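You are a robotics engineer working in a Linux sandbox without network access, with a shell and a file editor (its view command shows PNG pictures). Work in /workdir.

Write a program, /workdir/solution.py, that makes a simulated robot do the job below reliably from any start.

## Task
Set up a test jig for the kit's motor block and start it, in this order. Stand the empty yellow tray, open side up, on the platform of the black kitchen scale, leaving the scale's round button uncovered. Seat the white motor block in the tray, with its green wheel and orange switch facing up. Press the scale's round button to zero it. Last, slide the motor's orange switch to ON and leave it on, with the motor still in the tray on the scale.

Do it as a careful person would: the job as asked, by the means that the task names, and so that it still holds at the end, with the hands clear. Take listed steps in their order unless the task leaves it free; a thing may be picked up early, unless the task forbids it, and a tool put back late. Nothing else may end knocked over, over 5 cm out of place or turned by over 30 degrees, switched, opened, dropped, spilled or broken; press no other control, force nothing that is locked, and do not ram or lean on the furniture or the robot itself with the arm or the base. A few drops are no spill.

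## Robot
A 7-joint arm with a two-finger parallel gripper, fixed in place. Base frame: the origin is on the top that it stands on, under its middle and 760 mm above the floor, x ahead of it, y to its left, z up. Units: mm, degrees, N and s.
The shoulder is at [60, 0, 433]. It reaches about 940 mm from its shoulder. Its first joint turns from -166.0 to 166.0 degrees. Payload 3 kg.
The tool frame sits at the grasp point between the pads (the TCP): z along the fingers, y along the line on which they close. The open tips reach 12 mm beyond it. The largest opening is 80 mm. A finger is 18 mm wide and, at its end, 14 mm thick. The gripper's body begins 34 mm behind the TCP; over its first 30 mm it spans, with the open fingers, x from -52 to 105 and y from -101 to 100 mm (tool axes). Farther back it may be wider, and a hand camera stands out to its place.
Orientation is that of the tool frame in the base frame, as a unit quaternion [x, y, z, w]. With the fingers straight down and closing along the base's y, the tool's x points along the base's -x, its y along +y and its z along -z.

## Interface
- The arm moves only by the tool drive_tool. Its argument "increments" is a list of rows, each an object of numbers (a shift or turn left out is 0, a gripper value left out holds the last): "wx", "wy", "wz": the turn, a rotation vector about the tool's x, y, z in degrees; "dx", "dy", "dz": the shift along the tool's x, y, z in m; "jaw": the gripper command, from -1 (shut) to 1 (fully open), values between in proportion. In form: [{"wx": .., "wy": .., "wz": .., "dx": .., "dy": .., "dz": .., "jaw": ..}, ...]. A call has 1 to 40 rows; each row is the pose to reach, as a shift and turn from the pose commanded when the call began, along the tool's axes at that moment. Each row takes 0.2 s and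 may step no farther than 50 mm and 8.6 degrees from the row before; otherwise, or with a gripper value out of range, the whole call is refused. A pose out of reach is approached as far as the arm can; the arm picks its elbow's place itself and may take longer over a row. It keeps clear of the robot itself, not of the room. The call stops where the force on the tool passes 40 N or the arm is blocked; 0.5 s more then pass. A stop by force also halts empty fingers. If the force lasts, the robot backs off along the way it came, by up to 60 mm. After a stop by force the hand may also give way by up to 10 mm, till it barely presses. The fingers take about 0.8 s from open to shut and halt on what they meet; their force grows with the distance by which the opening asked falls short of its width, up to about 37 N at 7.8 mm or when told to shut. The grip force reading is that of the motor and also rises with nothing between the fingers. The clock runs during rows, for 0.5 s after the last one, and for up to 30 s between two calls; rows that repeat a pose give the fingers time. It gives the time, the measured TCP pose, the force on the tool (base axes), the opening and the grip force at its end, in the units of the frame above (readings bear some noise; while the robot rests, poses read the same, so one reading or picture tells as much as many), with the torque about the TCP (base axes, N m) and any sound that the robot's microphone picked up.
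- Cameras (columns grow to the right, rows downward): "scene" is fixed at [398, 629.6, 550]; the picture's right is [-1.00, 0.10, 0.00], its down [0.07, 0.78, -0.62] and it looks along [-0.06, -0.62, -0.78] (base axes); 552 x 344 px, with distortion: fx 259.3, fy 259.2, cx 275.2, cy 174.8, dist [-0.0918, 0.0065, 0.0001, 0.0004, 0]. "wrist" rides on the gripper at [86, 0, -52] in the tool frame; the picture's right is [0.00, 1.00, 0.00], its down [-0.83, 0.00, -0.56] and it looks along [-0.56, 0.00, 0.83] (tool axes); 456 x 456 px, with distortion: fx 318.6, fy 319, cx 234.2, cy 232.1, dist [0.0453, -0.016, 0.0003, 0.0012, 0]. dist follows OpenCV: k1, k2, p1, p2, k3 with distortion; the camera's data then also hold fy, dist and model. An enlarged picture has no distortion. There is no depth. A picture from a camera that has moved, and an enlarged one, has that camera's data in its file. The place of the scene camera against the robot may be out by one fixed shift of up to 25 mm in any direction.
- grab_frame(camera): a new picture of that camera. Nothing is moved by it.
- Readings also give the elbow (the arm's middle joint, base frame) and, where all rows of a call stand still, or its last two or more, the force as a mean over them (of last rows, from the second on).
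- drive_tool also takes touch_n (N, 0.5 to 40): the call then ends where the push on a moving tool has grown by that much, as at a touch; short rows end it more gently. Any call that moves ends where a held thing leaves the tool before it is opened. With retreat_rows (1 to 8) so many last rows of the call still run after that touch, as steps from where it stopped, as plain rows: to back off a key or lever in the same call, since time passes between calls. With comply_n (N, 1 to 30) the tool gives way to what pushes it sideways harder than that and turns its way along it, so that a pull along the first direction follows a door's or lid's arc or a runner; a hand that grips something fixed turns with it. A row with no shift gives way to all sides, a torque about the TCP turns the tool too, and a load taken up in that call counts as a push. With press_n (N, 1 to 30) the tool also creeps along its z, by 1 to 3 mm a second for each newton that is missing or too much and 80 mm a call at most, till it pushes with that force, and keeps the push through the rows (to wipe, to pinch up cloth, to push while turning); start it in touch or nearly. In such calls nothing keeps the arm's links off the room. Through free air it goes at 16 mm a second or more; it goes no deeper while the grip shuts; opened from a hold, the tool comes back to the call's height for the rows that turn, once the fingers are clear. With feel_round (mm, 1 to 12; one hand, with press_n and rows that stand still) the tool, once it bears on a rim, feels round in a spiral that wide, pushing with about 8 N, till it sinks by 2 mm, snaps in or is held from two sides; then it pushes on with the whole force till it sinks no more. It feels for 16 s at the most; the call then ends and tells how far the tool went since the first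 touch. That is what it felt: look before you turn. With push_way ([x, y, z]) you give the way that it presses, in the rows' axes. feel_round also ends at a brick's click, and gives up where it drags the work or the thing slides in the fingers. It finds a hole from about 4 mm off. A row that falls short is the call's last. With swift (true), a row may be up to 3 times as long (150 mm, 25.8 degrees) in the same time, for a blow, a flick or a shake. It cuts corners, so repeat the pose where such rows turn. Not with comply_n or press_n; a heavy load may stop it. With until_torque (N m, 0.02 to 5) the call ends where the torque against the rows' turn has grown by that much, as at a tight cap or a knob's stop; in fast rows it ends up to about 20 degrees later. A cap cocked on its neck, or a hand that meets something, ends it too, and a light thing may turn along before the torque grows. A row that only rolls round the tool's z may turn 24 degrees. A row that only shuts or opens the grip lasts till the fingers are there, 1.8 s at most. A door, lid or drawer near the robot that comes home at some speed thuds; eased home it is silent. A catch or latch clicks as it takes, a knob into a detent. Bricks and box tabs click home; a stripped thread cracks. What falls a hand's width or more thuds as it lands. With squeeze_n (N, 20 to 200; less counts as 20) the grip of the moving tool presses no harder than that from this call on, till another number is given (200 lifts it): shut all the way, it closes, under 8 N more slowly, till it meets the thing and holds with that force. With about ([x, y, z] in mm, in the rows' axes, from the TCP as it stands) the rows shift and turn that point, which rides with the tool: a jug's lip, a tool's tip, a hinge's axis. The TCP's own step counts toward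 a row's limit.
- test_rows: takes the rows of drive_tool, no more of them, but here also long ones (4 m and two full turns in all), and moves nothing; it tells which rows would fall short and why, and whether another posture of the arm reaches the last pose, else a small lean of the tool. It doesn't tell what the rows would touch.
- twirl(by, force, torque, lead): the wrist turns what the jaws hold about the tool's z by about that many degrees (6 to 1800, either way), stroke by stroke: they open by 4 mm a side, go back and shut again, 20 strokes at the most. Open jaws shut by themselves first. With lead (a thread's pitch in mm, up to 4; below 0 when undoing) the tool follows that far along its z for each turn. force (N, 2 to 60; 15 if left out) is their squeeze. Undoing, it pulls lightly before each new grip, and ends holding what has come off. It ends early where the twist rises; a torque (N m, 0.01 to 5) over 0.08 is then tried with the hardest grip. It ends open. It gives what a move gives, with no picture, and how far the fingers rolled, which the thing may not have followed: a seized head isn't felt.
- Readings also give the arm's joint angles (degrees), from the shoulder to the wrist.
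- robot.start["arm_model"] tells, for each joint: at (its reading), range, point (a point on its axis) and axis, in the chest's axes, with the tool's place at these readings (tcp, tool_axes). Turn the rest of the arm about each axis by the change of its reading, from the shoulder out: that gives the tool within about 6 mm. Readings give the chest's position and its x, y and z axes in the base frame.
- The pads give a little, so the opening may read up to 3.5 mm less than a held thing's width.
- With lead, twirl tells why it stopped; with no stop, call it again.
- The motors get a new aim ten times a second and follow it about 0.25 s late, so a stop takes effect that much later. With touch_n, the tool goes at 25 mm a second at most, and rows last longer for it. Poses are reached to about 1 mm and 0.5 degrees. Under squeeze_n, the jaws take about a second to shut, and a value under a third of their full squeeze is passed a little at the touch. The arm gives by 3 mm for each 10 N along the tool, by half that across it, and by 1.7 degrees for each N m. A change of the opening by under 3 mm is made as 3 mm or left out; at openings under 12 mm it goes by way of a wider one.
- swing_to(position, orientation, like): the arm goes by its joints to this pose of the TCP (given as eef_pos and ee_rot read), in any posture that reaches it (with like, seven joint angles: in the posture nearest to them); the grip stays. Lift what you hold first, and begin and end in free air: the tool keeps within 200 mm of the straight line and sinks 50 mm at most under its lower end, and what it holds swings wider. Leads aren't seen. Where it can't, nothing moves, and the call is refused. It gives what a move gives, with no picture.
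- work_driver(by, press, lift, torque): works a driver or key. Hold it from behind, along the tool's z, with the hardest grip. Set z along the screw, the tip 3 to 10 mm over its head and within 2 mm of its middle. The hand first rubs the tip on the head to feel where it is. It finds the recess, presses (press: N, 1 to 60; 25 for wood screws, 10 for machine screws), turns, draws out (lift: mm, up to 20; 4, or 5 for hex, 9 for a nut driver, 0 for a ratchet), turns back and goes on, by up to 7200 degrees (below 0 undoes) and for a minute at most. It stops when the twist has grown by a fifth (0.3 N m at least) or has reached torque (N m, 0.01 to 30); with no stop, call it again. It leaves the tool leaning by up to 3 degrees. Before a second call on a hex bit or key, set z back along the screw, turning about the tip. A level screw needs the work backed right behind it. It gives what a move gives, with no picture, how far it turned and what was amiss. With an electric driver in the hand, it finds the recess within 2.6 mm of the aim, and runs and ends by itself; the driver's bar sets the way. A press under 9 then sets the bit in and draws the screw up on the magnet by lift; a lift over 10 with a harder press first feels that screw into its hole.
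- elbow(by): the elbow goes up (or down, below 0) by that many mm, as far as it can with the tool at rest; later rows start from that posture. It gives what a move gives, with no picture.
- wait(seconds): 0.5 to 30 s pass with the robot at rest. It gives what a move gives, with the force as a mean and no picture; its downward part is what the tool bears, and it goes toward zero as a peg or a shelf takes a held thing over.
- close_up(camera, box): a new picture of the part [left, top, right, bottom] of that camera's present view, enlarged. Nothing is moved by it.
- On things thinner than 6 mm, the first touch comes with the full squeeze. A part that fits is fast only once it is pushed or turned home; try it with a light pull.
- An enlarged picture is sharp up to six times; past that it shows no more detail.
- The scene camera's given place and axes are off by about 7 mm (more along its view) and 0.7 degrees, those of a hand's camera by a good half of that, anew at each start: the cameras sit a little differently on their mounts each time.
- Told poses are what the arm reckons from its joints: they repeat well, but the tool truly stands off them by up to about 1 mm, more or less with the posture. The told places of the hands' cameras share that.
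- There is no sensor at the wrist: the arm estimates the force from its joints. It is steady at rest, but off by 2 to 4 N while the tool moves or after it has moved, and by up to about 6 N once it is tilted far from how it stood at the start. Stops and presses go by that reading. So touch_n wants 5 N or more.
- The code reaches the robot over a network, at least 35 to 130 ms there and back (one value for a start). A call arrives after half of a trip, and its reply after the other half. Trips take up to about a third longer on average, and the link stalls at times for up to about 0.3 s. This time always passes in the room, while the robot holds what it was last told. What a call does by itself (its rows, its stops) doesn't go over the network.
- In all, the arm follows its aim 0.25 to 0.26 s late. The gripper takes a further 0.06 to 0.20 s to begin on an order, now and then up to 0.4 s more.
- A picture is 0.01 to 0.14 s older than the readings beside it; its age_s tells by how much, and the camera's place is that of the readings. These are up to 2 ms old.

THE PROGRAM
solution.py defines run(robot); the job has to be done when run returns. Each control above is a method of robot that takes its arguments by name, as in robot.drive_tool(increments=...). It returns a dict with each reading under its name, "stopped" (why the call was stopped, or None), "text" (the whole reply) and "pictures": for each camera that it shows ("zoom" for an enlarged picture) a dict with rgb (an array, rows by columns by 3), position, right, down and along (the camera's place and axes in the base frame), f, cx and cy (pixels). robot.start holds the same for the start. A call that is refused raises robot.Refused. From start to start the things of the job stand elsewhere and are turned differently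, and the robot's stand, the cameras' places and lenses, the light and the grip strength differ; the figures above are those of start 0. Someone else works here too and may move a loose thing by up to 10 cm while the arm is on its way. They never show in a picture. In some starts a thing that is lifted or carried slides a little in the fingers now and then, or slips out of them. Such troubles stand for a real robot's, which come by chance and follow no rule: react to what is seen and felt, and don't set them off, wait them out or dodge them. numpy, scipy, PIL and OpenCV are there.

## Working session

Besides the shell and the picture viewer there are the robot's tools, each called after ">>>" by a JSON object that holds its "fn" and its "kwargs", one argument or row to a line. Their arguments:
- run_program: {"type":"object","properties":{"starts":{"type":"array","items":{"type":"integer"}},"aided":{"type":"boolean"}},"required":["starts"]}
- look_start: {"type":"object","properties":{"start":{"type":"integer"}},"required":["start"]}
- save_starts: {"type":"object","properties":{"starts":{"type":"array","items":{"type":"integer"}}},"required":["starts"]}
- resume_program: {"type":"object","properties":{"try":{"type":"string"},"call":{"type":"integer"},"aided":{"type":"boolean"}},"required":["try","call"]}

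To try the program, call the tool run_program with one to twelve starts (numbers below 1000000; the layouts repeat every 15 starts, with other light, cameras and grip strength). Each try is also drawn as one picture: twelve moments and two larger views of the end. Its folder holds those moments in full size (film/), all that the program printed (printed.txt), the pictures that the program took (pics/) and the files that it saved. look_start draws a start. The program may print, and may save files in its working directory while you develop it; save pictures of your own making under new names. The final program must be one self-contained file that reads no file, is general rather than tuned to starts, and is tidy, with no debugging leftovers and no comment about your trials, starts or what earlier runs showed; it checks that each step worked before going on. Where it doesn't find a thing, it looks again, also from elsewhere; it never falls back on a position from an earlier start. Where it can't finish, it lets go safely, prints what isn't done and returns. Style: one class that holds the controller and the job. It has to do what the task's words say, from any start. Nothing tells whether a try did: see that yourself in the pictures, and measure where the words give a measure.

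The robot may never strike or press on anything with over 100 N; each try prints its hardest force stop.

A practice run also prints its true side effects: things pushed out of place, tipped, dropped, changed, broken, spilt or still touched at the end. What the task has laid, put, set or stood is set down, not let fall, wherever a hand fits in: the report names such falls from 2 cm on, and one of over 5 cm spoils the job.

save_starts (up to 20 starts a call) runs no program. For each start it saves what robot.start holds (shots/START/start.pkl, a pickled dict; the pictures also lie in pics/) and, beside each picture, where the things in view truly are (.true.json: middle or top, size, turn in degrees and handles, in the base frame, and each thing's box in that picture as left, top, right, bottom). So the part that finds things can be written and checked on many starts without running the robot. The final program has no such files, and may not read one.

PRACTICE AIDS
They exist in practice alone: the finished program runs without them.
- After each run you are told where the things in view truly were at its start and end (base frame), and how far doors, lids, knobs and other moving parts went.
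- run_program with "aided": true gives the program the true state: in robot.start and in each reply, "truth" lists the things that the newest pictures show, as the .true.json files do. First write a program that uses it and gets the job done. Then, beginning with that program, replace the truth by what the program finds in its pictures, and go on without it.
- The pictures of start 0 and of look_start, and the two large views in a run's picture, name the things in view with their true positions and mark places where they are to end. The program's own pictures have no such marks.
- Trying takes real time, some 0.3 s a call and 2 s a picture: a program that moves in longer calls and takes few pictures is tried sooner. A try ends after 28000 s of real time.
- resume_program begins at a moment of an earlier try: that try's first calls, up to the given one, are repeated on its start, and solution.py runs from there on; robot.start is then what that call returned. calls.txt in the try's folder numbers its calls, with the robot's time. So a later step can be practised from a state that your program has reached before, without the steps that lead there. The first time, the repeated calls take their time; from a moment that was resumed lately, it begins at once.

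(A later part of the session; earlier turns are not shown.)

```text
truly, at the end (base frame, mm): spares tray middle [344.0, 293.0, 32.0], turned -135.0 degrees; kitchen scale pan top [345.0, 291.0, 18.0], turned -135.0 degrees; kit motor middle [345.0, 291.0, 38.0], turned -135.0 degrees; spares tray top [344.0, 293.0, 22.0], turned -135.0 degrees; kitchen scale tare button middle [233.0, 326.0, 19.0], slid to -0.0 (shut 0.0, open 2.0); motor switch middle [364.0, 311.0, 58.0], slid to 0.0 (shut 0.0, open 12.0); motor rotor middle [331.0, 277.0, 64.0], turned to 0.0 degrees (shut 0.0, open 360.0); kitchen scale middle [332.0, 304.0, 9.0], turned -135.0 degrees; wing section front left panel middle [419.0, 126.0, 4.0], turned -160.0 degrees; wing section front right panel middle [336.0, 95.0, 4.0], turned -160.0 degrees; wing section middle panel middle [427.0, 103.0, 4.0], turned -160.0 degrees; wing section slot beam middle [341.0, 80.0, 4.0], turned -160.0 degrees; wing section back right panel middle [355.0, 43.0, 4.0], turned -160.0 degrees; wing section end beam middle [302.0, 49.0, 4.0], turned -70.0 degrees; fifteen-hole beam middle [662.0, 263.0, 4.0], turned -175.0 degrees; fifteen-hole beam middle [665.0, 255.0, 4.0], turned -175.0 degrees
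truly, parts that move: kitchen scale tare button slides from 0 (shut) to 2 (open) mm: -0 at the start, -0 to -0 on the way, -0 at the end; motor switch slides from 0 (shut) to 12 (open) mm: 0 at the start, 0 to 0 on the way, 0 at the end; motor rotor turns from 0 (shut) to 360 (open) degrees: 0 at the start, 0 to 0 on the way, 0 at the end
41.8 135. ] -> [542.5, 541.1, 134.7] ang 0.3 F [-1.8, -0.7, -0.2] M [-0.04, -0.24, -0.03] w 79.9 0.1 q [38.5, 55.0, 12.5, 80.1, -14.1, 46.1, -80.5] None []
   T {'name': 'kit motor', 'centre': [550.0, 550.0, 16.0], 'yaw': -44.0, 'tilt': 0, 'foot_top_z': [0.0, 32.0]}
go [547.  546.6  70. ] -> [547.0, 547.3, 70.7] ang 0.3 F [0.4, -0.2, 0.9] M [-0.04, 0.18, -0.05] w 79.9 0.0 q [39.9, 64.6, 11.4, 72.2, -15.0, 44.6, -80.2] None []
   T {'name': 'kit motor', 'centre': [550.0, 550.0, 16.0], 'yaw': -44.0, 'tilt': 0, 'foot_top_z': [0.0, 32.0]}
go [550. 550.  25.] -> [549.5, 549.4, 24.1] ang 0.2 F [-1.3, -0.4, -0.4] M [0.08, -0.14, -0.02] w 79.9 0.0 q [40.7, 72.2, 11.0, 65.3, -15.4, 44.0, -80.6] None []
   T {'name': 'kit motor', 'centre': [550.0, 550.0, 16.0], 'yaw': -44.0, 'tilt': 0, 'foot_top_z': [0.0, 32.0]}
jaw 0 47.9 36.5 [-0.3, -0.1, -0.8] None
   H kit motor [-0.2  0.7  8.4] tilt 0 yaw 0 [0.0, 32.0] t 46.1
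go [540.  538.8  87. ] -> [540.6, 539.0, 87.5] ang 0.4 F [0.1, -0.8, -1.7] M [0.07, -0.05, -0.01] w 47.9 37.0 q [39.8, 60.3, 10.8, 77.6, -13.3, 43.6, -81.1] None []
   H kit motor [-0.4  0.4  8.5] tilt 0 yaw 0 [63.0, 95.0] t 48.2
go [345. 291.  85.] -> [346.1, 289.6, 82.8] ang 0.3 F [-0.2, 0.5, -0.6] M [-0.01, 0.03, 0.05] w 47.9 37.1 q [49.3, 28.7, -1.0, 149.3, 13.2, 1.8, -9.9] None []
   H kit motor [ 0.5 -0.3  8.8] tilt 0 yaw 0 [58.0, 91.0] t 52.1
go [345. 291.  41.] -> [344.9, 291.4, 46.2] ang 0.3 F [-0.1, -0.7, -2.8] M [0.15, 0.02, -0.1] w 47.9 36.8 q [47.5, 36.0, 0.8, 146.0, 13.0, -2.2, -10.1] stopped in row 11: the force on the tool changed by as much as was asked; the commanded pose now lies on the row's line, as far along as the tool got []
   H kit motor [-0.5  0.4  8.2] tilt 0 yaw 0 [22.0, 54.0] t 55.1
jaw 60 59.8 0.0 [0.2, -0.8, -1.6] None
go [344.9 291.3 146.1] -> [345.2, 290.6, 146.2] ang 0.1 F [-1.5, -0.5, -0.6] M [0.1, -0.02, -0.04] w 59.8 0.0 q [54.3, 16.0, -6.6, 153.2, 9.7, 10.9, -6.9] None []
go [301.2 246.2 192.8] -> [301.0, 245.5, 192.5] ang 0.5 F [1.5, -1.1, -0.2] M [0.17, 0.14, -0.14] w 79.9 0.0 q [57.1, -0.1, -11.6, 163.2, 0.1, 21.4, -0.4] None []
   T {'name': 'spares tray', 'centre': [344.0, 293.0, 32.0], 'yaw': -135.0, 'tilt': 0, 'foot_top_z': [18.0, 46.0]}
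   T {'name': 'kit motor', 'centre': [345.0, 291.0, 38.0], 'yaw': -135.0, 'tilt': 0, 'foot_top_z': [22.0, 54.0]}
go [358.6 291.7 158.2] -> [359.4, 292.4, 157.4] ang 0.7 F [1.5, -0.7, 0.8] M [0.03, 0.11, -0.05] w 79.9 0.1 q [56.8, 15.7, -10.5, 147.4, -44.3, 24.7, -47.0] None []

start 22: the program ran to its end; ended at 85 s after 63 calls; force stops 0; side effects: none; picture: runs/006_start22/film.png
truly, at the start (base frame, mm): spares tray middle [432.0, 443.0, 14.0], turned 142.0 degrees; kitchen scale pan top [345.0, 291.0, 18.0], turned -135.0 degrees; kit motor middle [519.0, 620.0, 16.0], turned -112.0 degrees; spares tray top [432.0, 443.0, 4.0], turned 142.0 degrees; kitchen scale tare button middle [233.0, 326.0, 19.0], slid to -0.0 (shut 0.0, open 2.0); motor switch middle [529.0, 645.0, 36.0], slid to 0.0 (shut 0.0, open 12.0); kitchen scale middle [332.0, 304.0, 9.0], turned -135.0 degrees; wing section front right panel middle [336.0, 95.0, 4.0], turned -160.0 degrees; wing section slot beam middle [341.0, 80.0, 4.0], turned -160.0 degrees; wing section front left panel middle [419.0, 126.0, 4.0], turned -160.0 degrees
truly, at the end (base frame, mm): spares tray middle [346.0, 293.0, 32.0], turned 45.0 degrees; kitchen scale pan top [345.0, 291.0, 18.0], turned -135.0 degrees; kit motor middle [346.0, 291.0, 38.0], turned -135.0 degrees; spares tray top [346.0, 293.0, 22.0], turned 45.0 degrees; kitchen scale tare button middle [233.0, 326.0, 19.0], slid to -0.0 (shut 0.0, open 2.0); motor switch middle [365.0, 311.0, 58.0], slid to 0.0 (shut 0.0, open 12.0); motor rotor middle [332.0, 277.0, 64.0], turned to 0.0 degrees (shut 0.0, open 360.0); kitchen scale middle [332.0, 304.0, 9.0], turned -135.0 degrees; wing section front left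 panel middle [419.0, 126.0, 4.0], turned -160.0 degrees; wing section front right panel middle [336.0, 95.0, 4.0], turned -160.0 degrees; wing section middle panel middle [427.0, 103.0, 4.0], turned -160.0 degrees; wing section slot beam middle [341.0, 80.0, 4.0], turned -160.0 degrees; wing section back left panel middle [438.0, 73.0, 4.0], turned -160.0 degrees; wing section back right panel middle [355.0, 43.0, 4.0], turned -160.0 degrees; fifteen-hole beam middle [662.0, 263.0, 4.0], turned -175.0 degrees; fifteen-hole beam middle [665.0, 255.0, 4.0], turned -175.0 degrees
truly, parts that move: kitchen scale tare button slides from 0 (shut) to 2 (open) mm: -0 at the start, -0 to -0 on the way, -0 at the end; motor switch slides from 0 (shut) to 12 (open) mm: 0 at the start, 0 to 0 on the way, 0 at the end; motor rotor turns from 0 (shut) to 360 (open) degrees: 0 at the start, 0 to 0 on the way, 0 at the end
5 582.2 135. ] -> [490.7, 582.3, 134.3] ang 0.2 F [-0.6, 1.0, -0.3] M [-0.03, -0.08, 0.12] w 80.0 0.0 q [64.6, 55.3, -14.3, 80.0, 16.2, 46.7, -23.2] None []
   T {'name': 'kit motor', 'centre': [498.0, 591.0, 16.0], 'yaw': -112.0, 'tilt': 0, 'foot_top_z': [0.0, 32.0]}
go [495.3 587.4  70. ] -> [495.9, 588.0, 70.6] ang 0.3 F [0.5, 0.1, 0.4] M [-0.01, -0.03, 0.05] w 80.0 0.0 q [62.6, 64.6, -12.4, 72.6, 16.3, 44.3, -22.8] None []
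   T {'name': 'kit motor', 'centre': [498.0, 591.0, 16.0], 'yaw': -112.0, 'tilt': 0, 'foot_top_z': [0.0, 32.0]}
go [498. 591.  25.] -> [498.1, 590.8, 25.0] ang 0.2 F [-0.6, 1.4, -1.3] M [-0.13, -0.01, 0.06] w 80.0 0.0 q [61.4, 71.9, -11.5, 65.7, 16.0, 43.8, -21.6] None []
   T {'name': 'kit motor', 'centre': [498.0, 591.0, 16.0], 'yaw': -112.0, 'tilt': 0, 'foot_top_z': [0.0, 32.0]}
jaw 0 48.0 22.3 [-0.4, 0.4, -1.0] None
   H kit motor [-0.7 -0.8  8.5] tilt 0 yaw 0 [0.0, 32.0] t 69.2
go [489.1 578.9  87. ] -> [489.2, 579.1, 87.2] ang 0.3 F [0.9, 0.9, -2.9] M [-0.03, 0.09, 0.0] w 48.0 22.4 q [64.0, 60.5, -13.4, 78.1, 16.9, 43.5, -23.4] None []
   H kit motor [-1.1 -0.4  8.2] tilt 0 yaw 1 [63.0, 95.0] t 71.3
go [345. 291.  85.] -> [344.3, 291.0, 85.3] ang 0.4 F [0.6, 1.9, -1.6] M [-0.35, -0.02, 0.01] w 48.0 22.0 q [58.4, 28.9, -5.3, 147.4, 36.5, 4.8, -27.7] None []
   H kit motor [-0.5 -0.5  9.3] tilt 0 yaw 0 [60.0, 93.0] t 74.5
go [345. 291.  41.] -> [344.8, 291.2, 47.1] ang 0.4 F [-0.2, 1.2, 1.0] M [-0.1, 0.01, 0.14] w 48.0 22.3 q [53.0, 36.5, 0.3, 144.0, 37.7, -0.8, -29.6] stopped in row 12: the force on the tool changed by as much as was asked; the commanded pose now lies on the row's line, as far along as the tool got []
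   H kit motor [-0.7 -0.9  9.1] tilt 0 yaw 0 [22.0, 54.0] t 77.6
jaw 60 60.0 0.1 [-0.4, -0.3, -0.1] None
go [344.7 291.2 147. ] -> [344.8, 290.8, 146.9] ang 0.2 F [-0.8, 0.1, -1.4] M [-0.01, -0.04, -0.01] w 60.0 0.0 q [71.0, 17.2, -19.7, 152.4, 26.1, 12.4, -18.4] None []
go [301.2 246.2 192.8] -> [302.1, 246.1, 192.7] ang 0.5 F [-0.7, 0.8, -0.2] M [-0.05, 0.0, 0.13] w 80.0 0.1 q [80.2, 0.1, -34.7, 162.8, 0.5, 22.1, -0.1] None []
   T {'name': 'spares tray', 'centre': [346.0, 293.0, 32.0], 'yaw': 45.0, 'tilt': 0, 'foot_top_z': [18.0, 46.0]}
   T {'name': 'kit motor', 'centre': [346.0, 291.0, 38.0], 'yaw': -135.0, 'tilt': 0, 'foot_top_z': [22.0, 54.0]}
go [358.6 291.7 158.2] -> [358.8, 292.1, 157.8] ang 0.9 F [-0.8, -0.5, -0.8] M [-0.06, 0.04, 0.12] w 80.0 0.1 q [79.1, 17.6, -30.8, 148.9, -32.2, 20.5, -56.1] None []

start 23: the program ran to its end; ended at 60 s after 47 calls; force stops 0; side effects: none; picture: runs/006_start23/film.png
truly, at the start (base frame, mm): spares tray middle [486.0, 441.0, 14.0], turned 131.0 degrees; kitchen scale pan top [345.0, 291.0, 18.0], turned -135.0 degrees; kit motor middle [556.0, 558.0, 16.0], turned 30.0 degrees; spares tray top [486.0, 441.0, 4.0], turned 131.0 degrees; kitchen scale tare button middle [233.0, 326.0, 19.0], slid to -0.0 (shut 0.0, open 2.0); kitchen scale middle [332.0, 304.0, 9.0], turned -135.0 degrees; wing section front left panel middle [419.0, 126.0, 4.0], turned -160.0 degrees; wing section middle panel middle [427.0, 103.0, 4.0], turned -160.0 degrees; wing section front right panel middle [336.0, 95.0, 4.0], turned -160.0 degrees; wing section back left panel middle [438.0, 73.0, 4.0], turned -160.0 degrees; wing section slot beam middle [341.0, 80.0, 4.0], turned -160.0 degrees; wing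 section left edge pin middle [467.0, 62.0, 4.0], turned -70.0 degrees; wing section back right panel middle [355.0, 43.0, 4.0], turned -160.0 degrees; short pin middle [433.0, 39.0, 2.0], turned -157.0 degrees; wing section end beam middle [302.0, 49.0, 4.0], turned -70.0 degrees; fifteen-hole beam middle [662.0, 263.0, 4.0], turned -175.0 degrees
truly, at the end (base frame, mm): spares tray middle [346.0, 290.0, 32.0], turned 45.0 degrees; kitchen scale pan top [345.0, 291.0, 18.0], turned -135.0 degrees; kit motor middle [544.0, 552.0, 16.0], turned 28.0 degrees; spares tray top [346.0, 290.0, 22.0], turned 45.0 degrees; kitchen scale tare button middle [233.0, 326.0, 19.0], slid to -0.0 (shut 0.0, open 2.0); kitchen scale middle [332.0, 304.0, 9.0], turned -135.0 degrees; wing section front left panel middle [419.0, 126.0, 4.0], turned -160.0 degrees; wing section front right panel middle [336.0, 95.0, 4.0], turned -160.0 degrees; wing section middle panel middle [427.0, 103.0, 4.0], turned -160.0 degrees; wing section slot beam middle [341.0, 80.0, 4.0], turned -160.0 degrees; wing section end beam middle [302.0, 49.0, 4.0], turned -70.0 degrees; fifteen-hole beam middle [662.0, 263.0, 4.0], turned -175.0 degrees; fifteen-hole beam middle [665.0, 255.0, 4.0], turned -175.0 degrees; wide panel middle [675.0, 324.0, 4.0], turned -90.0 degrees; motor rotor middle [561.0, 561.0, 42.0], turned to 0.0 degrees (shut 0.0, open 360.0); eleven-hole beam middle [620.0, 93.0, 4.0], turned 161.0 degrees
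truly, parts that move: kitchen scale tare button slides from 0 (shut) to 2 (open) mm: -0 at the start, -0 to -0 on the way, -0 at the end; motor switch slides from 0 (shut) to 12 (open) mm: 0 at the start, 0 to 0 on the way, 0 at the end; motor rotor turns from 0 (shut) to 360 (open) degrees: 0 at the start, 0 to 0 on the way, 0 at the end
'tilt': 0, 'foot_top_z': [0.0, 32.0]}
(0.0, 0, 0, 0, 0)
go [548.7 549.8 135. ] -> [548.4, 550.5, 135.3] ang 0.4 F [0.5, 0.8, -0.4] M [-0.21, 0.07, -0.25] w 80.1 0.1 q [58.3, 57.4, -13.4, 75.5, 15.4, 49.1, 10.6] None []
   T {'name': 'kit motor', 'centre': [556.0, 558.0, 16.0], 'yaw': 30.0, 'tilt': 0, 'foot_top_z': [0.0, 32.0]}
go [553.  554.6  70. ] -> [553.8, 553.8, 69.5] ang 0.4 F [-0.7, 2.2, 0.7] M [-0.38, -0.11, -0.1] w 80.1 0.1 q [56.8, 66.7, -12.1, 68.6, 15.3, 46.0, 11.2] None []
   T {'name': 'kit motor', 'centre': [556.0, 558.0, 16.0], 'yaw': 30.0, 'tilt': 0, 'foot_top_z': [0.0, 32.0]}
go [556. 558.  25.] -> [555.6, 558.6, 25.9] ang 0.4 F [0.7, 1.4, 0.4] M [-0.34, 0.23, -0.14] w 80.1 0.1 q [55.7, 74.3, -11.3, 60.8, 15.0, 45.9, 12.0] None []
   T {'name': 'kit motor', 'centre': [556.0, 558.0, 16.0], 'yaw': 30.0, 'tilt': 0, 'foot_top_z': [0.0, 32.0]}
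jaw 0 47.9 32.2 [0.4, 0.0, 0.3] None
   H kit motor [ 0.1 -0.   9.7] tilt 0 yaw -180 [0.0, 32.0] t 43.0
go [546.  546.8  87. ] -> [546.5, 547.0, 86.3] ang 0.1 F [0.2, 0.5, 0.0] M [-0.22, -0.04, -0.11] w 0.7 0.0 q [58.4, 62.7, -13.6, 73.8, 17.0, 45.5, 10.1] stopped in row 7: the held thing left the tool; the commanded pose is now the measured one []
   H kit motor [-0.3  5.6 70.3] tilt 0 yaw 178 [0.0, 32.0] t 45.5
go [345. 291.  85.] -> [344.7, 291.5, 85.7] ang 0.3 F [0.7, 1.2, -0.4] M [-0.28, 0.16, -0.05] w 0.0 25.0 q [52.2, 28.3, -2.4, 149.0, 18.7, 2.8, -13.4] None []
   H kit motor [-324.9   44.    70.5] tilt 0 yaw 163 [0.0, 32.0] t 48.9
go [345. 291.  41.] -> [345.3, 291.1, 40.7] ang 0.3 F [-0.3, 1.6, 0.1] M [-0.41, -0.06, -0.13] w 0.0 24.7 q [47.8, 37.2, 1.5, 145.1, 18.6, -2.1, -14.4] None []
   H kit motor [-324.9   45.2   23.9] tilt 0 yaw 163 [0.0, 32.0] t 52.0
jaw 60 59.8 0.0 [-0.1, 0.2, 0.3] None
go [344.9 290.6 140.8] -> [344.5, 291.0, 141.0] ang 0.0 F [2.3, 0.8, -1.4] M [-0.2, 0.23, -0.19] w 59.8 0.2 q [59.5, 17.3, -10.2, 152.5, 17.3, 11.1, -12.3] None []
go [301.2 246.2 192.8] -> [302.0, 245.3, 191.8] ang 0.3 F [1.3, -0.1, 0.0] M [-0.3, 0.27, -0.13] w 79.8 0.2 q [65.5, 0.1, -20.1, 163.0, 0.2, 21.6, -0.3] None []
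   T {'name': 'spares tray', 'centre': [346.0, 290.0, 32.0], 'yaw': 45.0, 'tilt': 0, 'foot_top_z': [18.0, 46.0]}
   T {'name': 'kit motor', 'centre': [544.0, 552.0, 16.0], 'yaw': 28.0, 'tilt': 0, 'foot_top_z': [0.0, 32.0]}
go [358.6 291.7 158.2] -> [358.6, 291.8, 158.0] ang 0.5 F [-0.1, 0.3, 0.8] M [-0.2, 0.15, -0.06] w 79.8 0.2 q [67.4, 16.2, -20.2, 148.1, -40.3, 22.9, -49.8] None []

start 24: the program ran to its end; ended at 86 s after 63 calls; force stops 0; side effects: none; picture: runs/006_start24/film.png
truly, at the start (base frame, mm): spares tray middle [542.0, 408.0, 14.0], turned -34.0 degrees; kitchen scale pan top [345.0, 291.0, 18.0], turned -135.0 degrees; kit motor middle [645.0, 507.0, 16.0], turned -86.0 degrees; spares tray top [542.0, 408.0, 4.0], turned -34.0 degrees; kitchen scale tare button middle [233.0, 326.0, 19.0], slid to -0.0 (shut 0.0, open 2.0); motor switch middle [643.0, 535.0, 36.0], slid to 0.0 (shut 0.0, open 12.0); kitchen scale middle [332.0, 304.0, 9.0], turned -135.0 degrees
truly, at the end (base frame, mm): spares tray middle [344.0, 292.0, 32.0], turned -135.0 degrees; kitchen scale pan top [345.0, 291.0, 18.0], turned -135.0 degrees; kit motor middle [345.0, 292.0, 38.0], turned -135.0 degrees; spares tray top [344.0, 292.0, 22.0], turned -135.0 degrees; kitchen scale tare button middle [233.0, 326.0, 19.0], slid to -0.0 (shut 0.0, open 2.0); motor switch middle [365.0, 312.0, 58.0], slid to 0.0 (shut 0.0, open 12.0); motor rotor middle [331.0, 278.0, 64.0], turned to -0.0 degrees (shut 0.0, open 360.0); kitchen scale middle [332.0, 304.0, 9.0], turned -135.0 degrees; wing section front left panel middle [419.0, 126.0, 4.0], turned -160.0 degrees; wing section front right panel middle [336.0, 95.0, 4.0], turned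 -160.0 degrees; wing section middle panel middle [427.0, 103.0, 4.0], turned -160.0 degrees; wing section slot beam middle [341.0, 80.0, 4.0], turned -160.0 degrees; wing section back left panel middle [438.0, 73.0, 4.0], turned -160.0 degrees; wing section back right panel middle [355.0, 43.0, 4.0], turned -160.0 degrees; wing section end beam middle [302.0, 49.0, 4.0], turned -70.0 degrees; fifteen-hole beam middle [662.0, 263.0, 4.0], turned -175.0 degrees
truly, parts that move: kitchen scale tare button slides from 0 (shut) to 2 (open) mm: -0 at the start, -0 to -0 on the way, -0 at the end; motor switch slides from 0 (shut) to 12 (open) mm: 0 at the start, 0 to 0 on the way, 0 at the end; motor rotor turns from 0 (shut) to 360 (open) degrees: -0 at the start, -0 to -0 on the way, -0 at the end
0)
go [607.7 474.8 135. ] -> [608.4, 474.3, 135.6] ang 0.3 F [-1.0, 1.5, 1.0] M [-0.22, -0.01, -0.11] w 80.0 0.0 q [49.9, 54.8, -11.7, 80.1, 13.2, 46.3, -59.7] None []
   T {'name': 'kit motor', 'centre': [616.0, 482.0, 16.0], 'yaw': -86.0, 'tilt': 0, 'foot_top_z': [0.0, 32.0]}
go [612.6 479.1  70. ] -> [612.9, 479.4, 70.7] ang 0.2 F [0.7, 1.5, 0.7] M [-0.06, 0.07, -0.13] w 80.0 0.1 q [49.5, 64.4, -11.6, 72.7, 15.0, 44.2, -60.1] None []
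   T {'name': 'kit motor', 'centre': [616.0, 482.0, 16.0], 'yaw': -86.0, 'tilt': 0, 'foot_top_z': [0.0, 32.0]}
go [616. 482.  25.] -> [615.9, 482.5, 24.7] ang 0.3 F [0.6, 2.2, 1.5] M [-0.34, 0.08, 0.02] w 80.0 0.1 q [48.2, 72.0, -10.5, 65.5, 14.5, 43.7, -59.9] None []
   T {'name': 'kit motor', 'centre': [616.0, 482.0, 16.0], 'yaw': -86.0, 'tilt': 0, 'foot_top_z': [0.0, 32.0]}
jaw 0 48.0 23.2 [-0.1, 2.5, 0.4] None
   H kit motor [ 0.3 -0.1  8.3] tilt 0 yaw 0 [0.0, 32.0] t 69.7
go [604.7 472.2  87. ] -> [604.4, 471.8, 86.8] ang 0.2 F [1.0, 0.7, -0.7] M [-0.25, 0.1, -0.07] w 48.0 23.2 q [49.4, 60.0, -10.8, 78.4, 13.8, 42.8, -60.0] None []
   H kit motor [-0.2 -0.6  7.8] tilt 0 yaw -1 [63.0, 95.0] t 71.8
go [345. 291.  85.] -> [345.4, 290.3, 85.7] ang 0.2 F [0.9, 2.1, -0.4] M [-0.25, 0.11, 0.06] w 48.0 23.0 q [61.6, 29.2, -7.5, 147.0, 40.9, 5.3, -30.9] None []
   H kit motor [-0.2 -0.6  8.7] tilt 0 yaw 0 [61.0, 93.0] t 75.2
go [345. 291.  41.] -> [345.3, 291.8, 46.4] ang 0.3 F [0.7, 2.3, 0.2] M [-0.36, 0.06, -0.13] w 48.0 23.0 q [55.3, 36.8, -0.7, 142.6, 46.1, 0.9, -36.6] stopped in row 12: the force on the tool changed by as much as was asked; the commanded pose now lies on the row's line, as far along as the tool got []
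   H kit motor [0.1 0.3 8.4] tilt 0 yaw 0 [22.0, 54.0] t 78.4
jaw 60 60.1 0.1 [0.5, 1.9, 0.4] None
go [345.3 291.8 146.4] -> [344.7, 291.3, 145.8] ang 0.0 F [1.1, 1.5, -1.2] M [-0.27, 0.26, -0.03] w 60.1 0.0 q [74.3, 17.9, -22.1, 151.7, 30.9, 13.5, -22.3] None []
go [301.2 246.2 192.8] -> [300.3, 246.6, 192.3] ang 0.5 F [1.5, 2.7, -0.7] M [-0.45, 0.16, -0.11] w 80.0 0.0 q [87.0, 0.0, -41.3, 162.9, -1.0, 21.9, 1.1] None []
   T {'name': 'spares tray', 'centre': [344.0, 292.0, 32.0], 'yaw': -135.0, 'tilt': 0, 'foot_top_z': [18.0, 46.0]}
   T {'name': 'kit motor', 'centre': [345.0, 292.0, 38.0], 'yaw': -135.0, 'tilt': 0, 'foot_top_z': [22.0, 54.0]}
go [358.6 291.7 158.2] -> [360.1, 291.8, 158.5] ang 0.6 F [0.0, 1.1, -0.4] M [-0.4, -0.01, -0.14] w 80.0 0.1 q [84.4, 18.5, -35.5, 149.4, -27.3, 19.4, -59.3] None []

start 25: the program ran to its end; ended at 133 s after 93 calls; force stops 0; side effects: none; picture: runs/006_start25/film.png
truly, at the start (base frame, mm): spares tray middle [617.0, 21.0, 14.0], turned -60.0 degrees; kitchen scale pan top [400.0, -38.0, 18.0], turned 180.0 degrees; kit motor middle [859.0, 35.0, 16.0], turned 22.0 degrees; spares tray top [617.0, 21.0, 4.0], turned -60.0 degrees; kitchen scale tare button middle [345.0, 66.0, 19.0], slid to -0.0 (shut 0.0, open 2.0); motor switch middle [833.0, 24.0, 36.0], slid to 0.0 (shut 0.0, open 12.0); kitchen scale middle [400.0, -20.0, 9.0], turned 180.0 degrees
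truly, at the end (base frame, mm): spares tray middle [399.0, -35.0, 32.0], turned 180.0 degrees; kitchen scale pan top [400.0, -38.0, 18.0], turned 180.0 degrees; kit motor middle [859.0, 35.0, 16.0], turned 22.0 degrees; spares tray top [399.0, -35.0, 22.0], turned 180.0 degrees; kitchen scale tare button middle [345.0, 66.0, 19.0], slid to -0.0 (shut 0.0, open 2.0); kitchen scale middle [400.0, -20.0, 9.0], turned 180.0 degrees; wing section front left panel middle [335.0, -207.0, 4.0], turned 155.0 degrees; wing section front right panel middle [255.0, -170.0, 4.0], turned 155.0 degrees; wing section middle panel middle [325.0, -229.0, 4.0], turned 155.0 degrees; wing section slot beam middle [248.0, -185.0, 4.0], turned 155.0 degrees; wing section long pin middle [248.0, -185.0, 4.0], turned -115.0 degrees; wing section back left panel middle [311.0, -258.0, 4.0], turned 155.0 degrees; wing section back right panel middle [231.0, -221.0, 4.0], turned 155.0 degrees; wing section end beam middle [198.0, -179.0, 4.0], turned -115.0 degrees; fifteen-hole beam middle [604.0, -282.0, 4.0], turned 140.0 degrees; fifteen-hole beam middle [600.0, -290.0, 4.0], turned 140.0 degrees
truly, parts that move: kitchen scale tare button slides from 0 (shut) to 2 (open) mm: -0 at the start, -0 to -0 on the way, -0 at the end; motor switch slides from 0 (shut) to 12 (open) mm: 0 at the start, 0 to 0 on the way, 0 at the end; motor rotor turns from 0 (shut) to 360 (open) degrees: -0 at the start, -0 to -0 on the way, -0 at the end
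 2.6, -1.1] M [-0.33, 0.03, 0.08] w 80.0 0.0 q [-129.3, -67.1, 115.8, 91.4, 65.7, 66.0, -32.7] None []
   T {'name': 'kit motor', 'centre': [859.0, 35.0, 16.0], 'yaw': 22.0, 'tilt': 0, 'foot_top_z': [0.0, 32.0]}
(0.16000000000000003, 12, 0, 0, 0)
go [826.8  26.  132.6] -> [823.7, 28.0, 135.4] ang 8.4 F [-1.1, 1.9, -0.6] M [-0.08, -0.27, 0.27] w 80.0 0.0 q [-163.4, -59.5, 160.5, 76.6, 31.0, 38.2, -209.0] None []
   T {'name': 'kit motor', 'centre': [859.0, 35.0, 16.0], 'yaw': 22.0, 'tilt': 0, 'foot_top_z': [0.0, 32.0]}
go [845.8  31.3  69. ] -> [828.2, 30.6, 125.1] ang 7.6 F [-1.5, 2.8, -0.9] M [-0.25, -0.31, 0.31] w 80.0 0.1 q [-163.5, -61.8, 160.3, 73.8, 30.5, 39.0, -208.9] None []
   T {'name': 'kit motor', 'centre': [859.0, 35.0, 16.0], 'yaw': 22.0, 'tilt': 0, 'foot_top_z': [0.0, 32.0]}
go [859.  35.  25.] -> [832.8, 33.1, 110.2] ang 7.0 F [-1.7, 2.4, 0.1] M [-0.31, -0.43, 0.06] w 80.0 0.1 q [-163.8, -64.5, 160.5, 71.1, 30.5, 38.7, -208.8] None []
   T {'name': 'kit motor', 'centre': [859.0, 35.0, 16.0], 'yaw': 22.0, 'tilt': 0, 'foot_top_z': [0.0, 32.0]}
jaw 0 0.0 25.9 [-1.7, 2.5, 0.0] None
   H kit motor [ 7.9  5.  97.3] tilt 0 yaw 7 [0.0, 32.0] t 116.4
go [849.   34.6  40. ] -> [836.7, 35.2, 97.3] ang 6.7 F [-1.4, 2.4, -0.8] M [-0.26, -0.17, 0.12] w 0.0 26.1 q [-163.8, -67.1, 160.3, 68.3, 30.2, 38.7, -208.3] None []
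go [794.3  32.2  40. ] -> [832.4, 36.1, 91.2] ang 6.1 F [-0.7, 1.4, 0.0] M [0.02, -0.13, -0.01] w 0.0 25.7 q [-163.7, -67.0, 160.7, 69.5, 30.5, 37.6, -209.2] None []
   H kit motor [11.   7.4 78.7] tilt 0 yaw 6 [0.0, 32.0] t 118.6
go [794.3  32.2  21. ] -> [827.0, 37.7, 80.8] ang 5.9 F [0.1, 1.4, -1.2] M [-0.24, -0.02, 0.14] w 0.0 26.0 q [-163.1, -67.5, 160.6, 70.4, 30.5, 36.3, -209.5] None []
jaw 80 80.0 0.1 [0.2, 2.2, -1.3] None
go [778.9  25.9 103.3] -> [822.0, 38.1, 84.3] ang 5.9 F [0.1, 2.0, -1.1] M [-0.32, 0.07, 0.18] w 80.0 0.2 q [-163.7, -65.6, 162.2, 73.0, 28.5, 35.0, -209.0] None []
go [337.7 -31.  192.8] -> [337.5, -31.1, 193.9] ang 0.4 F [-0.1, 1.2, -0.4] M [-0.21, 0.05, 0.24] w 80.0 0.1 q [-73.0, -38.9, 87.6, 168.5, 68.7, 43.8, -44.7] None []
   T {'name': 'spares tray', 'centre': [399.0, -35.0, 32.0], 'yaw': 180.0, 'tilt': 0, 'foot_top_z': [18.0, 46.0]}
   T {'name': 'kit motor', 'centre': [859.0, 35.0, 16.0], 'yaw': 22.0, 'tilt': 0, 'foot_top_z': [0.0, 32.0]}
go [408.9 -48.3 158.2] -> [409.3, -48.1, 157.8] ang 0.8 F [-3.5, 1.8, 0.0] M [-0.37, -0.43, 0.25] w 80.0 0.1 q [-98.1, -38.1, 116.9, 158.1, 50.2, 20.6, -112.4] None []

start 26: the program ran to its end; ended at 88 s after 63 calls; force stops 0; side effects: none; picture: runs/006_start26/film.png
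truly, at the start (base frame, mm): spares tray middle [485.0, 409.0, 14.0], turned -31.0 degrees; kitchen scale pan top [310.0, 256.0, 18.0], turned -135.0 degrees; kit motor middle [568.0, 633.0, 16.0], turned -115.0 degrees; spares tray top [485.0, 409.0, 4.0], turned -31.0 degrees; kitchen scale tare button middle [197.0, 291.0, 19.0], slid to -0.0 (shut 0.0, open 2.0); motor switch middle [580.0, 658.0, 36.0], slid to 0.0 (shut 0.0, open 12.0); kitchen scale middle [297.0, 269.0, 9.0], turned -135.0 degrees
truly, at the end (base frame, mm): spares tray middle [485.0, 409.0, 14.0], turned -31.0 degrees; kitchen scale pan top [310.0, 256.0, 18.0], turned -135.0 degrees; kit motor middle [311.0, 256.0, 34.0], turned -135.0 degrees; spares tray top [485.0, 409.0, 4.0], turned -31.0 degrees; kitchen scale tare button middle [197.0, 291.0, 19.0], slid to -0.0 (shut 0.0, open 2.0); motor switch middle [330.0, 276.0, 54.0], slid to 0.0 (shut 0.0, open 12.0); motor rotor middle [296.0, 242.0, 60.0], turned to -0.0 degrees (shut 0.0, open 360.0); kitchen scale middle [297.0, 269.0, 9.0], turned -135.0 degrees; wing section front left panel middle [383.0, 90.0, 4.0], turned -160.0 degrees; wing section front right panel middle [301.0, 60.0, 4.0], turned -160.0 degrees; wing section middle panel middle [392.0, 68.0, 4.0], turned -160.0 degrees; wing section slot beam middle [306.0, 45.0, 4.0], turned -160.0 degrees; wing section back left panel middle [403.0, 38.0, 4.0], turned -160.0 degrees; wing section back right panel middle [320.0, 7.0, 4.0], turned -160.0 degrees; wing section end beam middle [267.0, 14.0, 4.0], turned -70.0 degrees; fifteen-hole beam middle [627.0, 227.0, 4.0], turned -175.0 degrees
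truly, parts that move: kitchen scale tare button slides from 0 (shut) to 2 (open) mm: -0 at the start, -0 to -0 on the way, -0 at the end; motor switch slides from 0 (shut) to 12 (open) mm: 0 at the start, 0 to 0 on the way, 0 at the end; motor rotor turns from 0 (shut) to 360 (open) degrees: -0 at the start, -0 to -0 on the way, -0 at the end
3.1 565.4 135. ] -> [512.7, 565.2, 135.1] ang 0.7 F [-0.8, -0.2, 0.0] M [0.03, 0.14, 0.05] w 79.8 0.2 q [71.8, 58.5, -27.1, 78.9, 30.1, 50.0, -29.3] None []
   T {'name': 'kit motor', 'centre': [520.0, 574.0, 16.0], 'yaw': -115.0, 'tilt': 0, 'foot_top_z': [0.0, 32.0]}
go [517.2 570.5  70. ] -> [517.9, 570.6, 69.7] ang 0.1 F [-1.0, 1.7, -0.3] M [-0.05, 0.15, -0.1] w 79.8 0.0 q [69.7, 67.8, -25.6, 71.6, 32.6, 47.6, -28.8] None []
   T {'name': 'kit motor', 'centre': [520.0, 574.0, 16.0], 'yaw': -115.0, 'tilt': 0, 'foot_top_z': [0.0, 32.0]}
go [520. 574.  25.] -> [520.3, 574.4, 25.6] ang 0.3 F [-4.5, 0.9, 0.0] M [0.04, -0.41, 0.07] w 79.8 0.1 q [67.4, 74.7, -23.9, 64.6, 32.1, 46.8, -27.5] None []
   T {'name': 'kit motor', 'centre': [520.0, 574.0, 16.0], 'yaw': -115.0, 'tilt': 0, 'foot_top_z': [0.0, 32.0]}
jaw 0 47.8 41.6 [-4.2, 0.8, 0.6] None
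   H kit motor [0.6 0.1 9.7] tilt 0 yaw 0 [0.0, 32.0] t 71.0
go [510.6 562.3  87. ] -> [510.4, 562.2, 87.1] ang 0.1 F [-3.9, 1.3, -2.4] M [-0.12, -0.05, -0.01] w 47.8 42.4 q [71.5, 63.7, -26.5, 77.4, 33.2, 46.6, -30.1] None []
   H kit motor [ 0.4  0.3 10.1] tilt 0 yaw 0 [61.0, 93.0] t 73.1
go [310. 256.  85.] -> [308.0, 256.5, 85.2] ang 0.3 F [0.4, 1.8, -0.7] M [-0.14, 0.28, -0.06] w 47.8 42.3 q [69.3, 28.2, -9.3, 150.5, 69.7, 4.7, -53.4] None []
   H kit motor [ 0.3 -0.4  9.2] tilt 0 yaw 0 [60.0, 92.0] t 76.8
go [310. 256.  41.] -> [310.6, 256.8, 43.3] ang 0.1 F [-1.9, -0.1, 1.2] M [0.01, -0.05, -0.01] w 47.8 41.8 q [58.7, 37.3, 1.0, 142.7, 84.3, -0.6, -69.7] stopped in row 12: the force on the tool changed by as much as was asked; the commanded pose now lies on the row's line, as far along as the tool got []
   H kit motor [ 1.  -0.1  9.3] tilt 0 yaw 0 [18.0, 50.0] t 80.1
jaw 60 59.8 0.1 [-1.9, -0.1, 1.6] None
go [310.6 256.7 143.3] -> [310.1, 256.4, 143.5] ang 0.0 F [-0.2, 0.4, -0.3] M [0.23, 0.2, -0.15] w 59.8 0.1 q [84.6, 15.7, -28.2, 158.6, 45.0, 10.5, -32.0] None []
go [266.2 211.2 192.8] -> [265.5, 211.4, 192.8] ang 0.4 F [-0.1, 0.5, -0.6] M [0.09, 0.29, -0.22] w 79.8 0.0 q [95.8, -10.4, -58.0, 170.6, -26.7, 22.0, 18.3] None []
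   T {'name': 'spares tray', 'centre': [485.0, 409.0, 14.0], 'yaw': -31.0, 'tilt': 0, 'foot_top_z': [0.0, 28.0]}
   T {'name': 'kit motor', 'centre': [311.0, 256.0, 34.0], 'yaw': -135.0, 'tilt': 0, 'foot_top_z': [18.0, 50.0]}
go [323.6 256.7 158.2] -> [323.9, 256.3, 157.7] ang 0.3 F [-1.7, 0.7, 0.0] M [0.04, 0.03, 0.06] w 79.8 0.1 q [98.7, 16.0, -49.0, 158.0, -30.5, 15.4, -55.2] None []

start 27: the program ran to its end; ended at 63 s after 52 calls; force stops 0; side effects: none; picture: runs/006_start27/film.png
truly, at the start (base frame, mm): spares tray middle [495.0, 424.0, 14.0], turned -45.0 degrees; kitchen scale pan top [345.0, 291.0, 18.0], turned -135.0 degrees; kit motor middle [521.0, 613.0, 16.0], turned 17.0 degrees; spares tray top [495.0, 424.0, 4.0], turned -45.0 degrees; kitchen scale tare button middle [233.0, 326.0, 19.0], slid to -0.0 (shut 0.0, open 2.0); kitchen scale middle [332.0, 304.0, 9.0], turned -135.0 degrees; wing section front left panel middle [419.0, 126.0, 4.0], turned -160.0 degrees; wing section front right panel middle [336.0, 95.0, 4.0], turned -160.0 degrees; wing section middle panel middle [427.0, 103.0, 4.0], turned -160.0 degrees; wing section slot beam middle [341.0, 80.0, 4.0], turned -160.0 degrees; wing section long pin middle [341.0, 80.0, 4.0], turned -70.0 degrees; wing section long pin middle [326.0, 75.0, 4.0], turned -70.0 degrees; wing section back left panel middle [438.0, 73.0, 4.0], turned -160.0 degrees; wing section back right panel middle [355.0, 43.0, 4.0], turned -160.0 degrees; wing section end beam middle [302.0, 49.0, 4.0], turned -70.0 degrees; wing section right edge pin middle [422.0, 46.0, 4.0], turned -70.0 degrees
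truly, at the end (base frame, mm): spares tray middle [348.0, 290.0, 32.0], turned -135.0 degrees; kitchen scale pan top [345.0, 291.0, 18.0], turned -135.0 degrees; kit motor middle [346.0, 291.0, 38.0], turned 45.0 degrees; spares tray top [348.0, 290.0, 22.0], turned -135.0 degrees; kitchen scale tare button middle [233.0, 326.0, 19.0], slid to -0.0 (shut 0.0, open 2.0); motor switch middle [326.0, 271.0, 58.0], slid to 0.0 (shut 0.0, open 12.0); motor rotor middle [360.0, 305.0, 64.0], turned to -0.0 degrees (shut 0.0, open 360.0); kitchen scale middle [332.0, 304.0, 9.0], turned -135.0 degrees; wing section front left panel middle [419.0, 126.0, 4.0], turned -160.0 degrees; wing section front right panel middle [336.0, 95.0, 4.0], turned -160.0 degrees; wing section middle panel middle [427.0, 103.0, 4.0], turned -160.0 degrees; wing section slot beam middle [341.0, 80.0, 4.0], turned -160.0 degrees; wing section back right panel middle [355.0, 43.0, 4.0], turned -160.0 degrees; wing section end beam middle [302.0, 49.0, 4.0], turned -70.0 degrees; fifteen-hole beam middle [662.0, 263.0, 4.0], turned -175.0 degrees; fifteen-hole beam middle [665.0, 255.0, 4.0], turned -175.0 degrees
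truly, parts that move: kitchen scale tare button slides from 0 (shut) to 2 (open) mm: -0 at the start, -0 to -0 on the way, -0 at the end; motor switch slides from 0 (shut) to 12 (open) mm: 0 at the start, 0 to 0 on the way, 0 at the end; motor rotor turns from 0 (shut) to 360 (open) degrees: -0 at the start, -0 to -0 on the way, -0 at the end
4.4 604.2 135. ] -> [514.9, 604.3, 134.8] ang 0.4 F [-1.1, 2.1, -1.2] M [-0.31, -0.12, 0.27] w 79.9 0.1 q [64.1, 62.4, -16.7, 66.8, 18.4, 53.5, 28.1] None []
   T {'name': 'kit motor', 'centre': [521.0, 613.0, 16.0], 'yaw': 17.0, 'tilt': 0, 'foot_top_z': [0.0, 32.0]}
go [518.3 609.4  70. ] -> [518.4, 609.2, 69.5] ang 0.4 F [0.0, 1.3, -1.0] M [-0.3, 0.03, 0.23] w 79.9 0.1 q [62.2, 72.0, -15.1, 58.8, 18.4, 50.8, 28.7] None []
   T {'name': 'kit motor', 'centre': [521.0, 613.0, 16.0], 'yaw': 17.0, 'tilt': 0, 'foot_top_z': [0.0, 32.0]}
go [521. 613.  25.] -> [521.3, 613.6, 25.7] ang 0.3 F [-0.8, 1.4, -1.5] M [-0.15, -0.15, 0.18] w 79.9 0.0 q [60.1, 81.6, -14.1, 46.8, 17.8, 52.9, 30.1] None []
   T {'name': 'kit motor', 'centre': [521.0, 613.0, 16.0], 'yaw': 17.0, 'tilt': 0, 'foot_top_z': [0.0, 32.0]}
jaw 0 47.9 20.9 [-1.1, 1.7, -1.2] None
   H kit motor [ 0.5 -0.4  9.5] tilt 0 yaw 180 [0.0, 32.0] t 46.6
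go [512. 601.  87.] -> [511.9, 601.2, 86.8] ang 0.3 F [-0.5, 1.8, -1.3] M [-0.3, -0.14, 0.26] w 47.9 21.1 q [62.8, 67.2, -14.6, 65.1, 17.6, 49.9, 28.4] None []
   H kit motor [-0.1 -0.2  9.8] tilt 0 yaw 180 [61.0, 94.0] t 48.6
go [345. 291.  85.] -> [345.4, 290.8, 84.8] ang 0.4 F [-1.0, 1.4, -2.6] M [-0.18, -0.05, 0.07] w 47.9 20.8 q [52.0, 28.5, -1.9, 148.9, 21.4, 2.4, -15.9] None []
   H kit motor [-0.5 -0.3  8.8] tilt 0 yaw 180 [59.0, 92.0] t 52.3
go [345. 291.  41.] -> [345.3, 291.2, 47.2] ang 0.3 F [-1.6, 0.9, 0.3] M [-0.18, -0.13, 0.22] w 47.9 21.4 q [48.4, 35.9, 1.4, 145.6, 21.2, -1.5, -16.7] stopped in row 11: the force on the tool changed by as much as was asked; the commanded pose now lies on the row's line, as far along as the tool got []
   H kit motor [-0.4 -0.7  9.2] tilt 0 yaw 180 [22.0, 54.0] t 55.3
jaw 60 59.9 0.0 [-1.6, 0.7, -0.2] None
go [345.2 291.2 147.1] -> [344.8, 291.2, 147.8] ang 0.0 F [-0.6, 2.2, -1.2] M [-0.33, -0.06, -0.13] w 59.9 0.1 q [59.3, 16.0, -10.4, 152.9, 15.4, 11.8, -10.8] None []
go [301.2 246.2 192.8] -> [301.3, 246.7, 192.6] ang 0.5 F [-0.6, 1.8, -0.6] M [-0.13, -0.07, 0.03] w 79.9 0.1 q [65.0, 0.1, -19.3, 162.7, -1.2, 22.2, 1.3] None []
   T {'name': 'spares tray', 'centre': [348.0, 290.0, 32.0], 'yaw': -135.0, 'tilt': 0, 'foot_top_z': [18.0, 46.0]}
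   T {'name': 'kit motor', 'centre': [346.0, 291.0, 38.0], 'yaw': 45.0, 'tilt': 0, 'foot_top_z': [22.0, 54.0]}
go [358.6 291.7 158.2] -> [358.7, 291.4, 158.1] ang 0.5 F [-0.8, 2.3, -1.9] M [-0.5, -0.1, 0.08] w 79.9 0.1 q [66.5, 16.0, -19.5, 148.2, -40.2, 22.7, -49.9] None []

start 28: the program ran to its end; ended at 64 s after 52 calls; force stops 0; side effects: none; picture: runs/006_start28/film.png
truly, at the start (base frame, mm): spares tray middle [530.0, 460.0, 14.0], turned -45.0 degrees; kitchen scale pan top [380.0, 327.0, 18.0], turned -135.0 degrees; kit motor middle [624.0, 525.0, 16.0], turned -39.0 degrees; spares tray top [530.0, 460.0, 4.0], turned -45.0 degrees; large section long pin middle [566.0, -7.0, 4.0], turned 141.0 degrees; large section short pin middle [573.0, 7.0, 4.0], turned -39.0 degrees; large section long pin middle [556.0, -20.0, 4.0], turned 141.0 degrees; large section front beam middle [587.0, 17.0, 4.0], turned -129.0 degrees; large section long pin middle [592.0, 23.0, 4.0], turned 141.0 degrees; large section tee joiner middle [546.0, -32.0, 4.0], turned -39.0 degrees; large section front right panel middle [569.0, -41.0, 4.0], turned -129.0 degrees; large section short pin middle [543.0, -35.0, 4.0], turned -129.0 degrees; large section long pin middle [597.0, 30.0, 4.0], turned 141.0 degrees; large section short pin middle [537.0, -56.0, 8.0], turned 50.0 degrees; large section long pin middle [602.0, 36.0, 4.0], turned 141.0 degrees; large section right cross beam middle [568.0, -81.0, 12.0], turned -39.0 degrees
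truly, at the end (base frame, mm): spares tray middle [383.0, 327.0, 32.0], turned -135.0 degrees; kitchen scale pan top [380.0, 327.0, 18.0], turned -135.0 degrees; kit motor middle [381.0, 327.0, 38.0], turned -135.0 degrees; spares tray top [383.0, 327.0, 22.0], turned -135.0 degrees; kitchen scale tare button middle [268.0, 361.0, 19.0], slid to -0.0 (shut 0.0, open 2.0); motor switch middle [401.0, 347.0, 58.0], slid to 0.0 (shut 0.0, open 12.0); motor rotor middle [367.0, 313.0, 64.0], turned to -0.0 degrees (shut 0.0, open 360.0); kitchen scale middle [368.0, 339.0, 9.0], turned -135.0 degrees; wing section front left panel middle [454.0, 161.0, 4.0], turned -160.0 degrees; wing section front right panel middle [371.0, 131.0, 4.0], turned -160.0 degrees; wing section middle panel middle [462.0, 138.0, 4.0], turned -160.0 degrees; wing section slot beam middle [377.0, 116.0, 4.0], turned -160.0 degrees; wing section back left panel middle [473.0, 108.0, 4.0], turned -160.0 degrees; wing section back right panel middle [391.0, 78.0, 4.0], turned -160.0 degrees; wing section end beam middle [337.0, 84.0, 4.0], turned -70.0 degrees; fifteen-hole beam middle [697.0, 298.0, 4.0], turned -175.0 degrees
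truly, parts that move: kitchen scale tare button slides from 0 (shut) to 2 (open) mm: -0 at the start, -0 to -0 on the way, -0 at the end; motor switch slides from 0 (shut) to 12 (open) mm: 0 at the start, 0 to 0 on the way, 0 at the end; motor rotor turns from 0 (shut) to 360 (open) degrees: 0 at the start, 0 to 0 on the way, -0 at the end
 0, 0, 0)
go [615.9 517.5 135. ] -> [616.5, 517.1, 135.7] ang 0.3 F [-1.8, -1.4, 0.0] M [0.07, -0.31, -0.09] w 80.0 0.0 q [29.4, 63.7, 20.9, 65.7, -23.1, 54.3, -88.3] None []
   T {'name': 'kit motor', 'centre': [624.0, 525.0, 16.0], 'yaw': -39.0, 'tilt': 0, 'foot_top_z': [0.0, 32.0]}
go [620.7 521.9  70. ] -> [620.9, 522.3, 70.8] ang 0.3 F [1.5, 0.7, -0.3] M [-0.03, -0.05, -0.01] w 80.0 0.1 q [31.8, 74.1, 19.4, 55.7, -23.5, 53.3, -89.1] None []
   T {'name': 'kit motor', 'centre': [624.0, 525.0, 16.0], 'yaw': -39.0, 'tilt': 0, 'foot_top_z': [0.0, 32.0]}
go [624. 525.  25.] -> [622.6, 524.4, 24.5] ang 0.3 F [2.5, -0.6, 1.7] M [0.15, 0.22, -0.17] w 80.0 0.0 q [34.2, 83.4, 18.6, 44.6, -23.1, 54.6, -90.6] None []
   T {'name': 'kit motor', 'centre': [624.0, 525.0, 16.0], 'yaw': -39.0, 'tilt': 0, 'foot_top_z': [0.0, 32.0]}
jaw 0 48.0 24.9 [-1.3, -0.1, -0.8] None
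   H kit motor [-1.1 -0.1  8.3] tilt 0 yaw 0 [0.0, 33.0] t 48.4
go [613.  514.8  87. ] -> [612.5, 514.9, 86.5] ang 0.3 F [0.0, 0.5, -1.3] M [-0.09, 0.0, -0.01] w 48.0 25.6 q [30.4, 69.0, 19.7, 63.1, -23.5, 51.7, -88.1] None []
   H kit motor [-0.4  0.2  7.5] tilt 1 yaw 0 [62.0, 95.0] t 50.5
go [380. 327.  85.] -> [380.8, 325.9, 84.7] ang 0.4 F [1.6, 0.8, 0.6] M [-0.17, 0.09, -0.21] w 48.0 24.9 q [45.3, 31.2, -0.1, 141.0, -2.1, 7.5, 2.0] None []
   H kit motor [-0.2 -0.   7.7] tilt 1 yaw 0 [60.0, 93.0] t 54.3
go [380. 327.  41.] -> [381.0, 326.7, 46.0] ang 0.3 F [-2.6, -1.2, 0.8] M [0.09, -0.35, 0.0] w 48.0 25.3 q [44.8, 38.2, 0.3, 137.6, -2.2, 4.2, 1.8] stopped in row 11: the force on the tool changed by as much as was asked; the commanded pose now lies on the row's line, as far along as the tool got []
   H kit motor [-0.2  0.2  8. ] tilt 0 yaw 0 [22.0, 54.0] t 57.3
jaw 60 59.8 0.0 [-2.5, -1.0, 1.1] None
go [381.  326.7 146. ] -> [379.7, 327.4, 146.1] ang 0.1 F [0.1, -0.7, -0.3] M [0.1, -0.22, 0.01] w 59.8 0.0 q [43.7, 20.3, 1.6, 144.1, -1.9, 15.7, 1.7] None []
go [336.2 282.2 192.8] -> [337.0, 282.1, 192.6] ang 0.3 F [-1.4, 1.5, 0.9] M [-0.18, -0.19, -0.1] w 80.0 0.1 q [42.9, 6.1, 2.5, 153.8, -0.7, 25.0, 0.7] None []
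   T {'name': 'spares tray', 'centre': [383.0, 327.0, 32.0], 'yaw': -135.0, 'tilt': 0, 'foot_top_z': [18.0, 46.0]}
   T {'name': 'kit motor', 'centre': [381.0, 327.0, 38.0], 'yaw': -135.0, 'tilt': 0, 'foot_top_z': [22.0, 54.0]}
go [393.6 327.7 158.2] -> [393.2, 327.9, 157.9] ang 0.3 F [-1.7, 0.0, 1.0] M [0.11, -0.24, 0.0] w 80.0 0.1 q [45.0, 20.2, 1.5, 138.6, -45.8, 29.3, -47.6] None []
```

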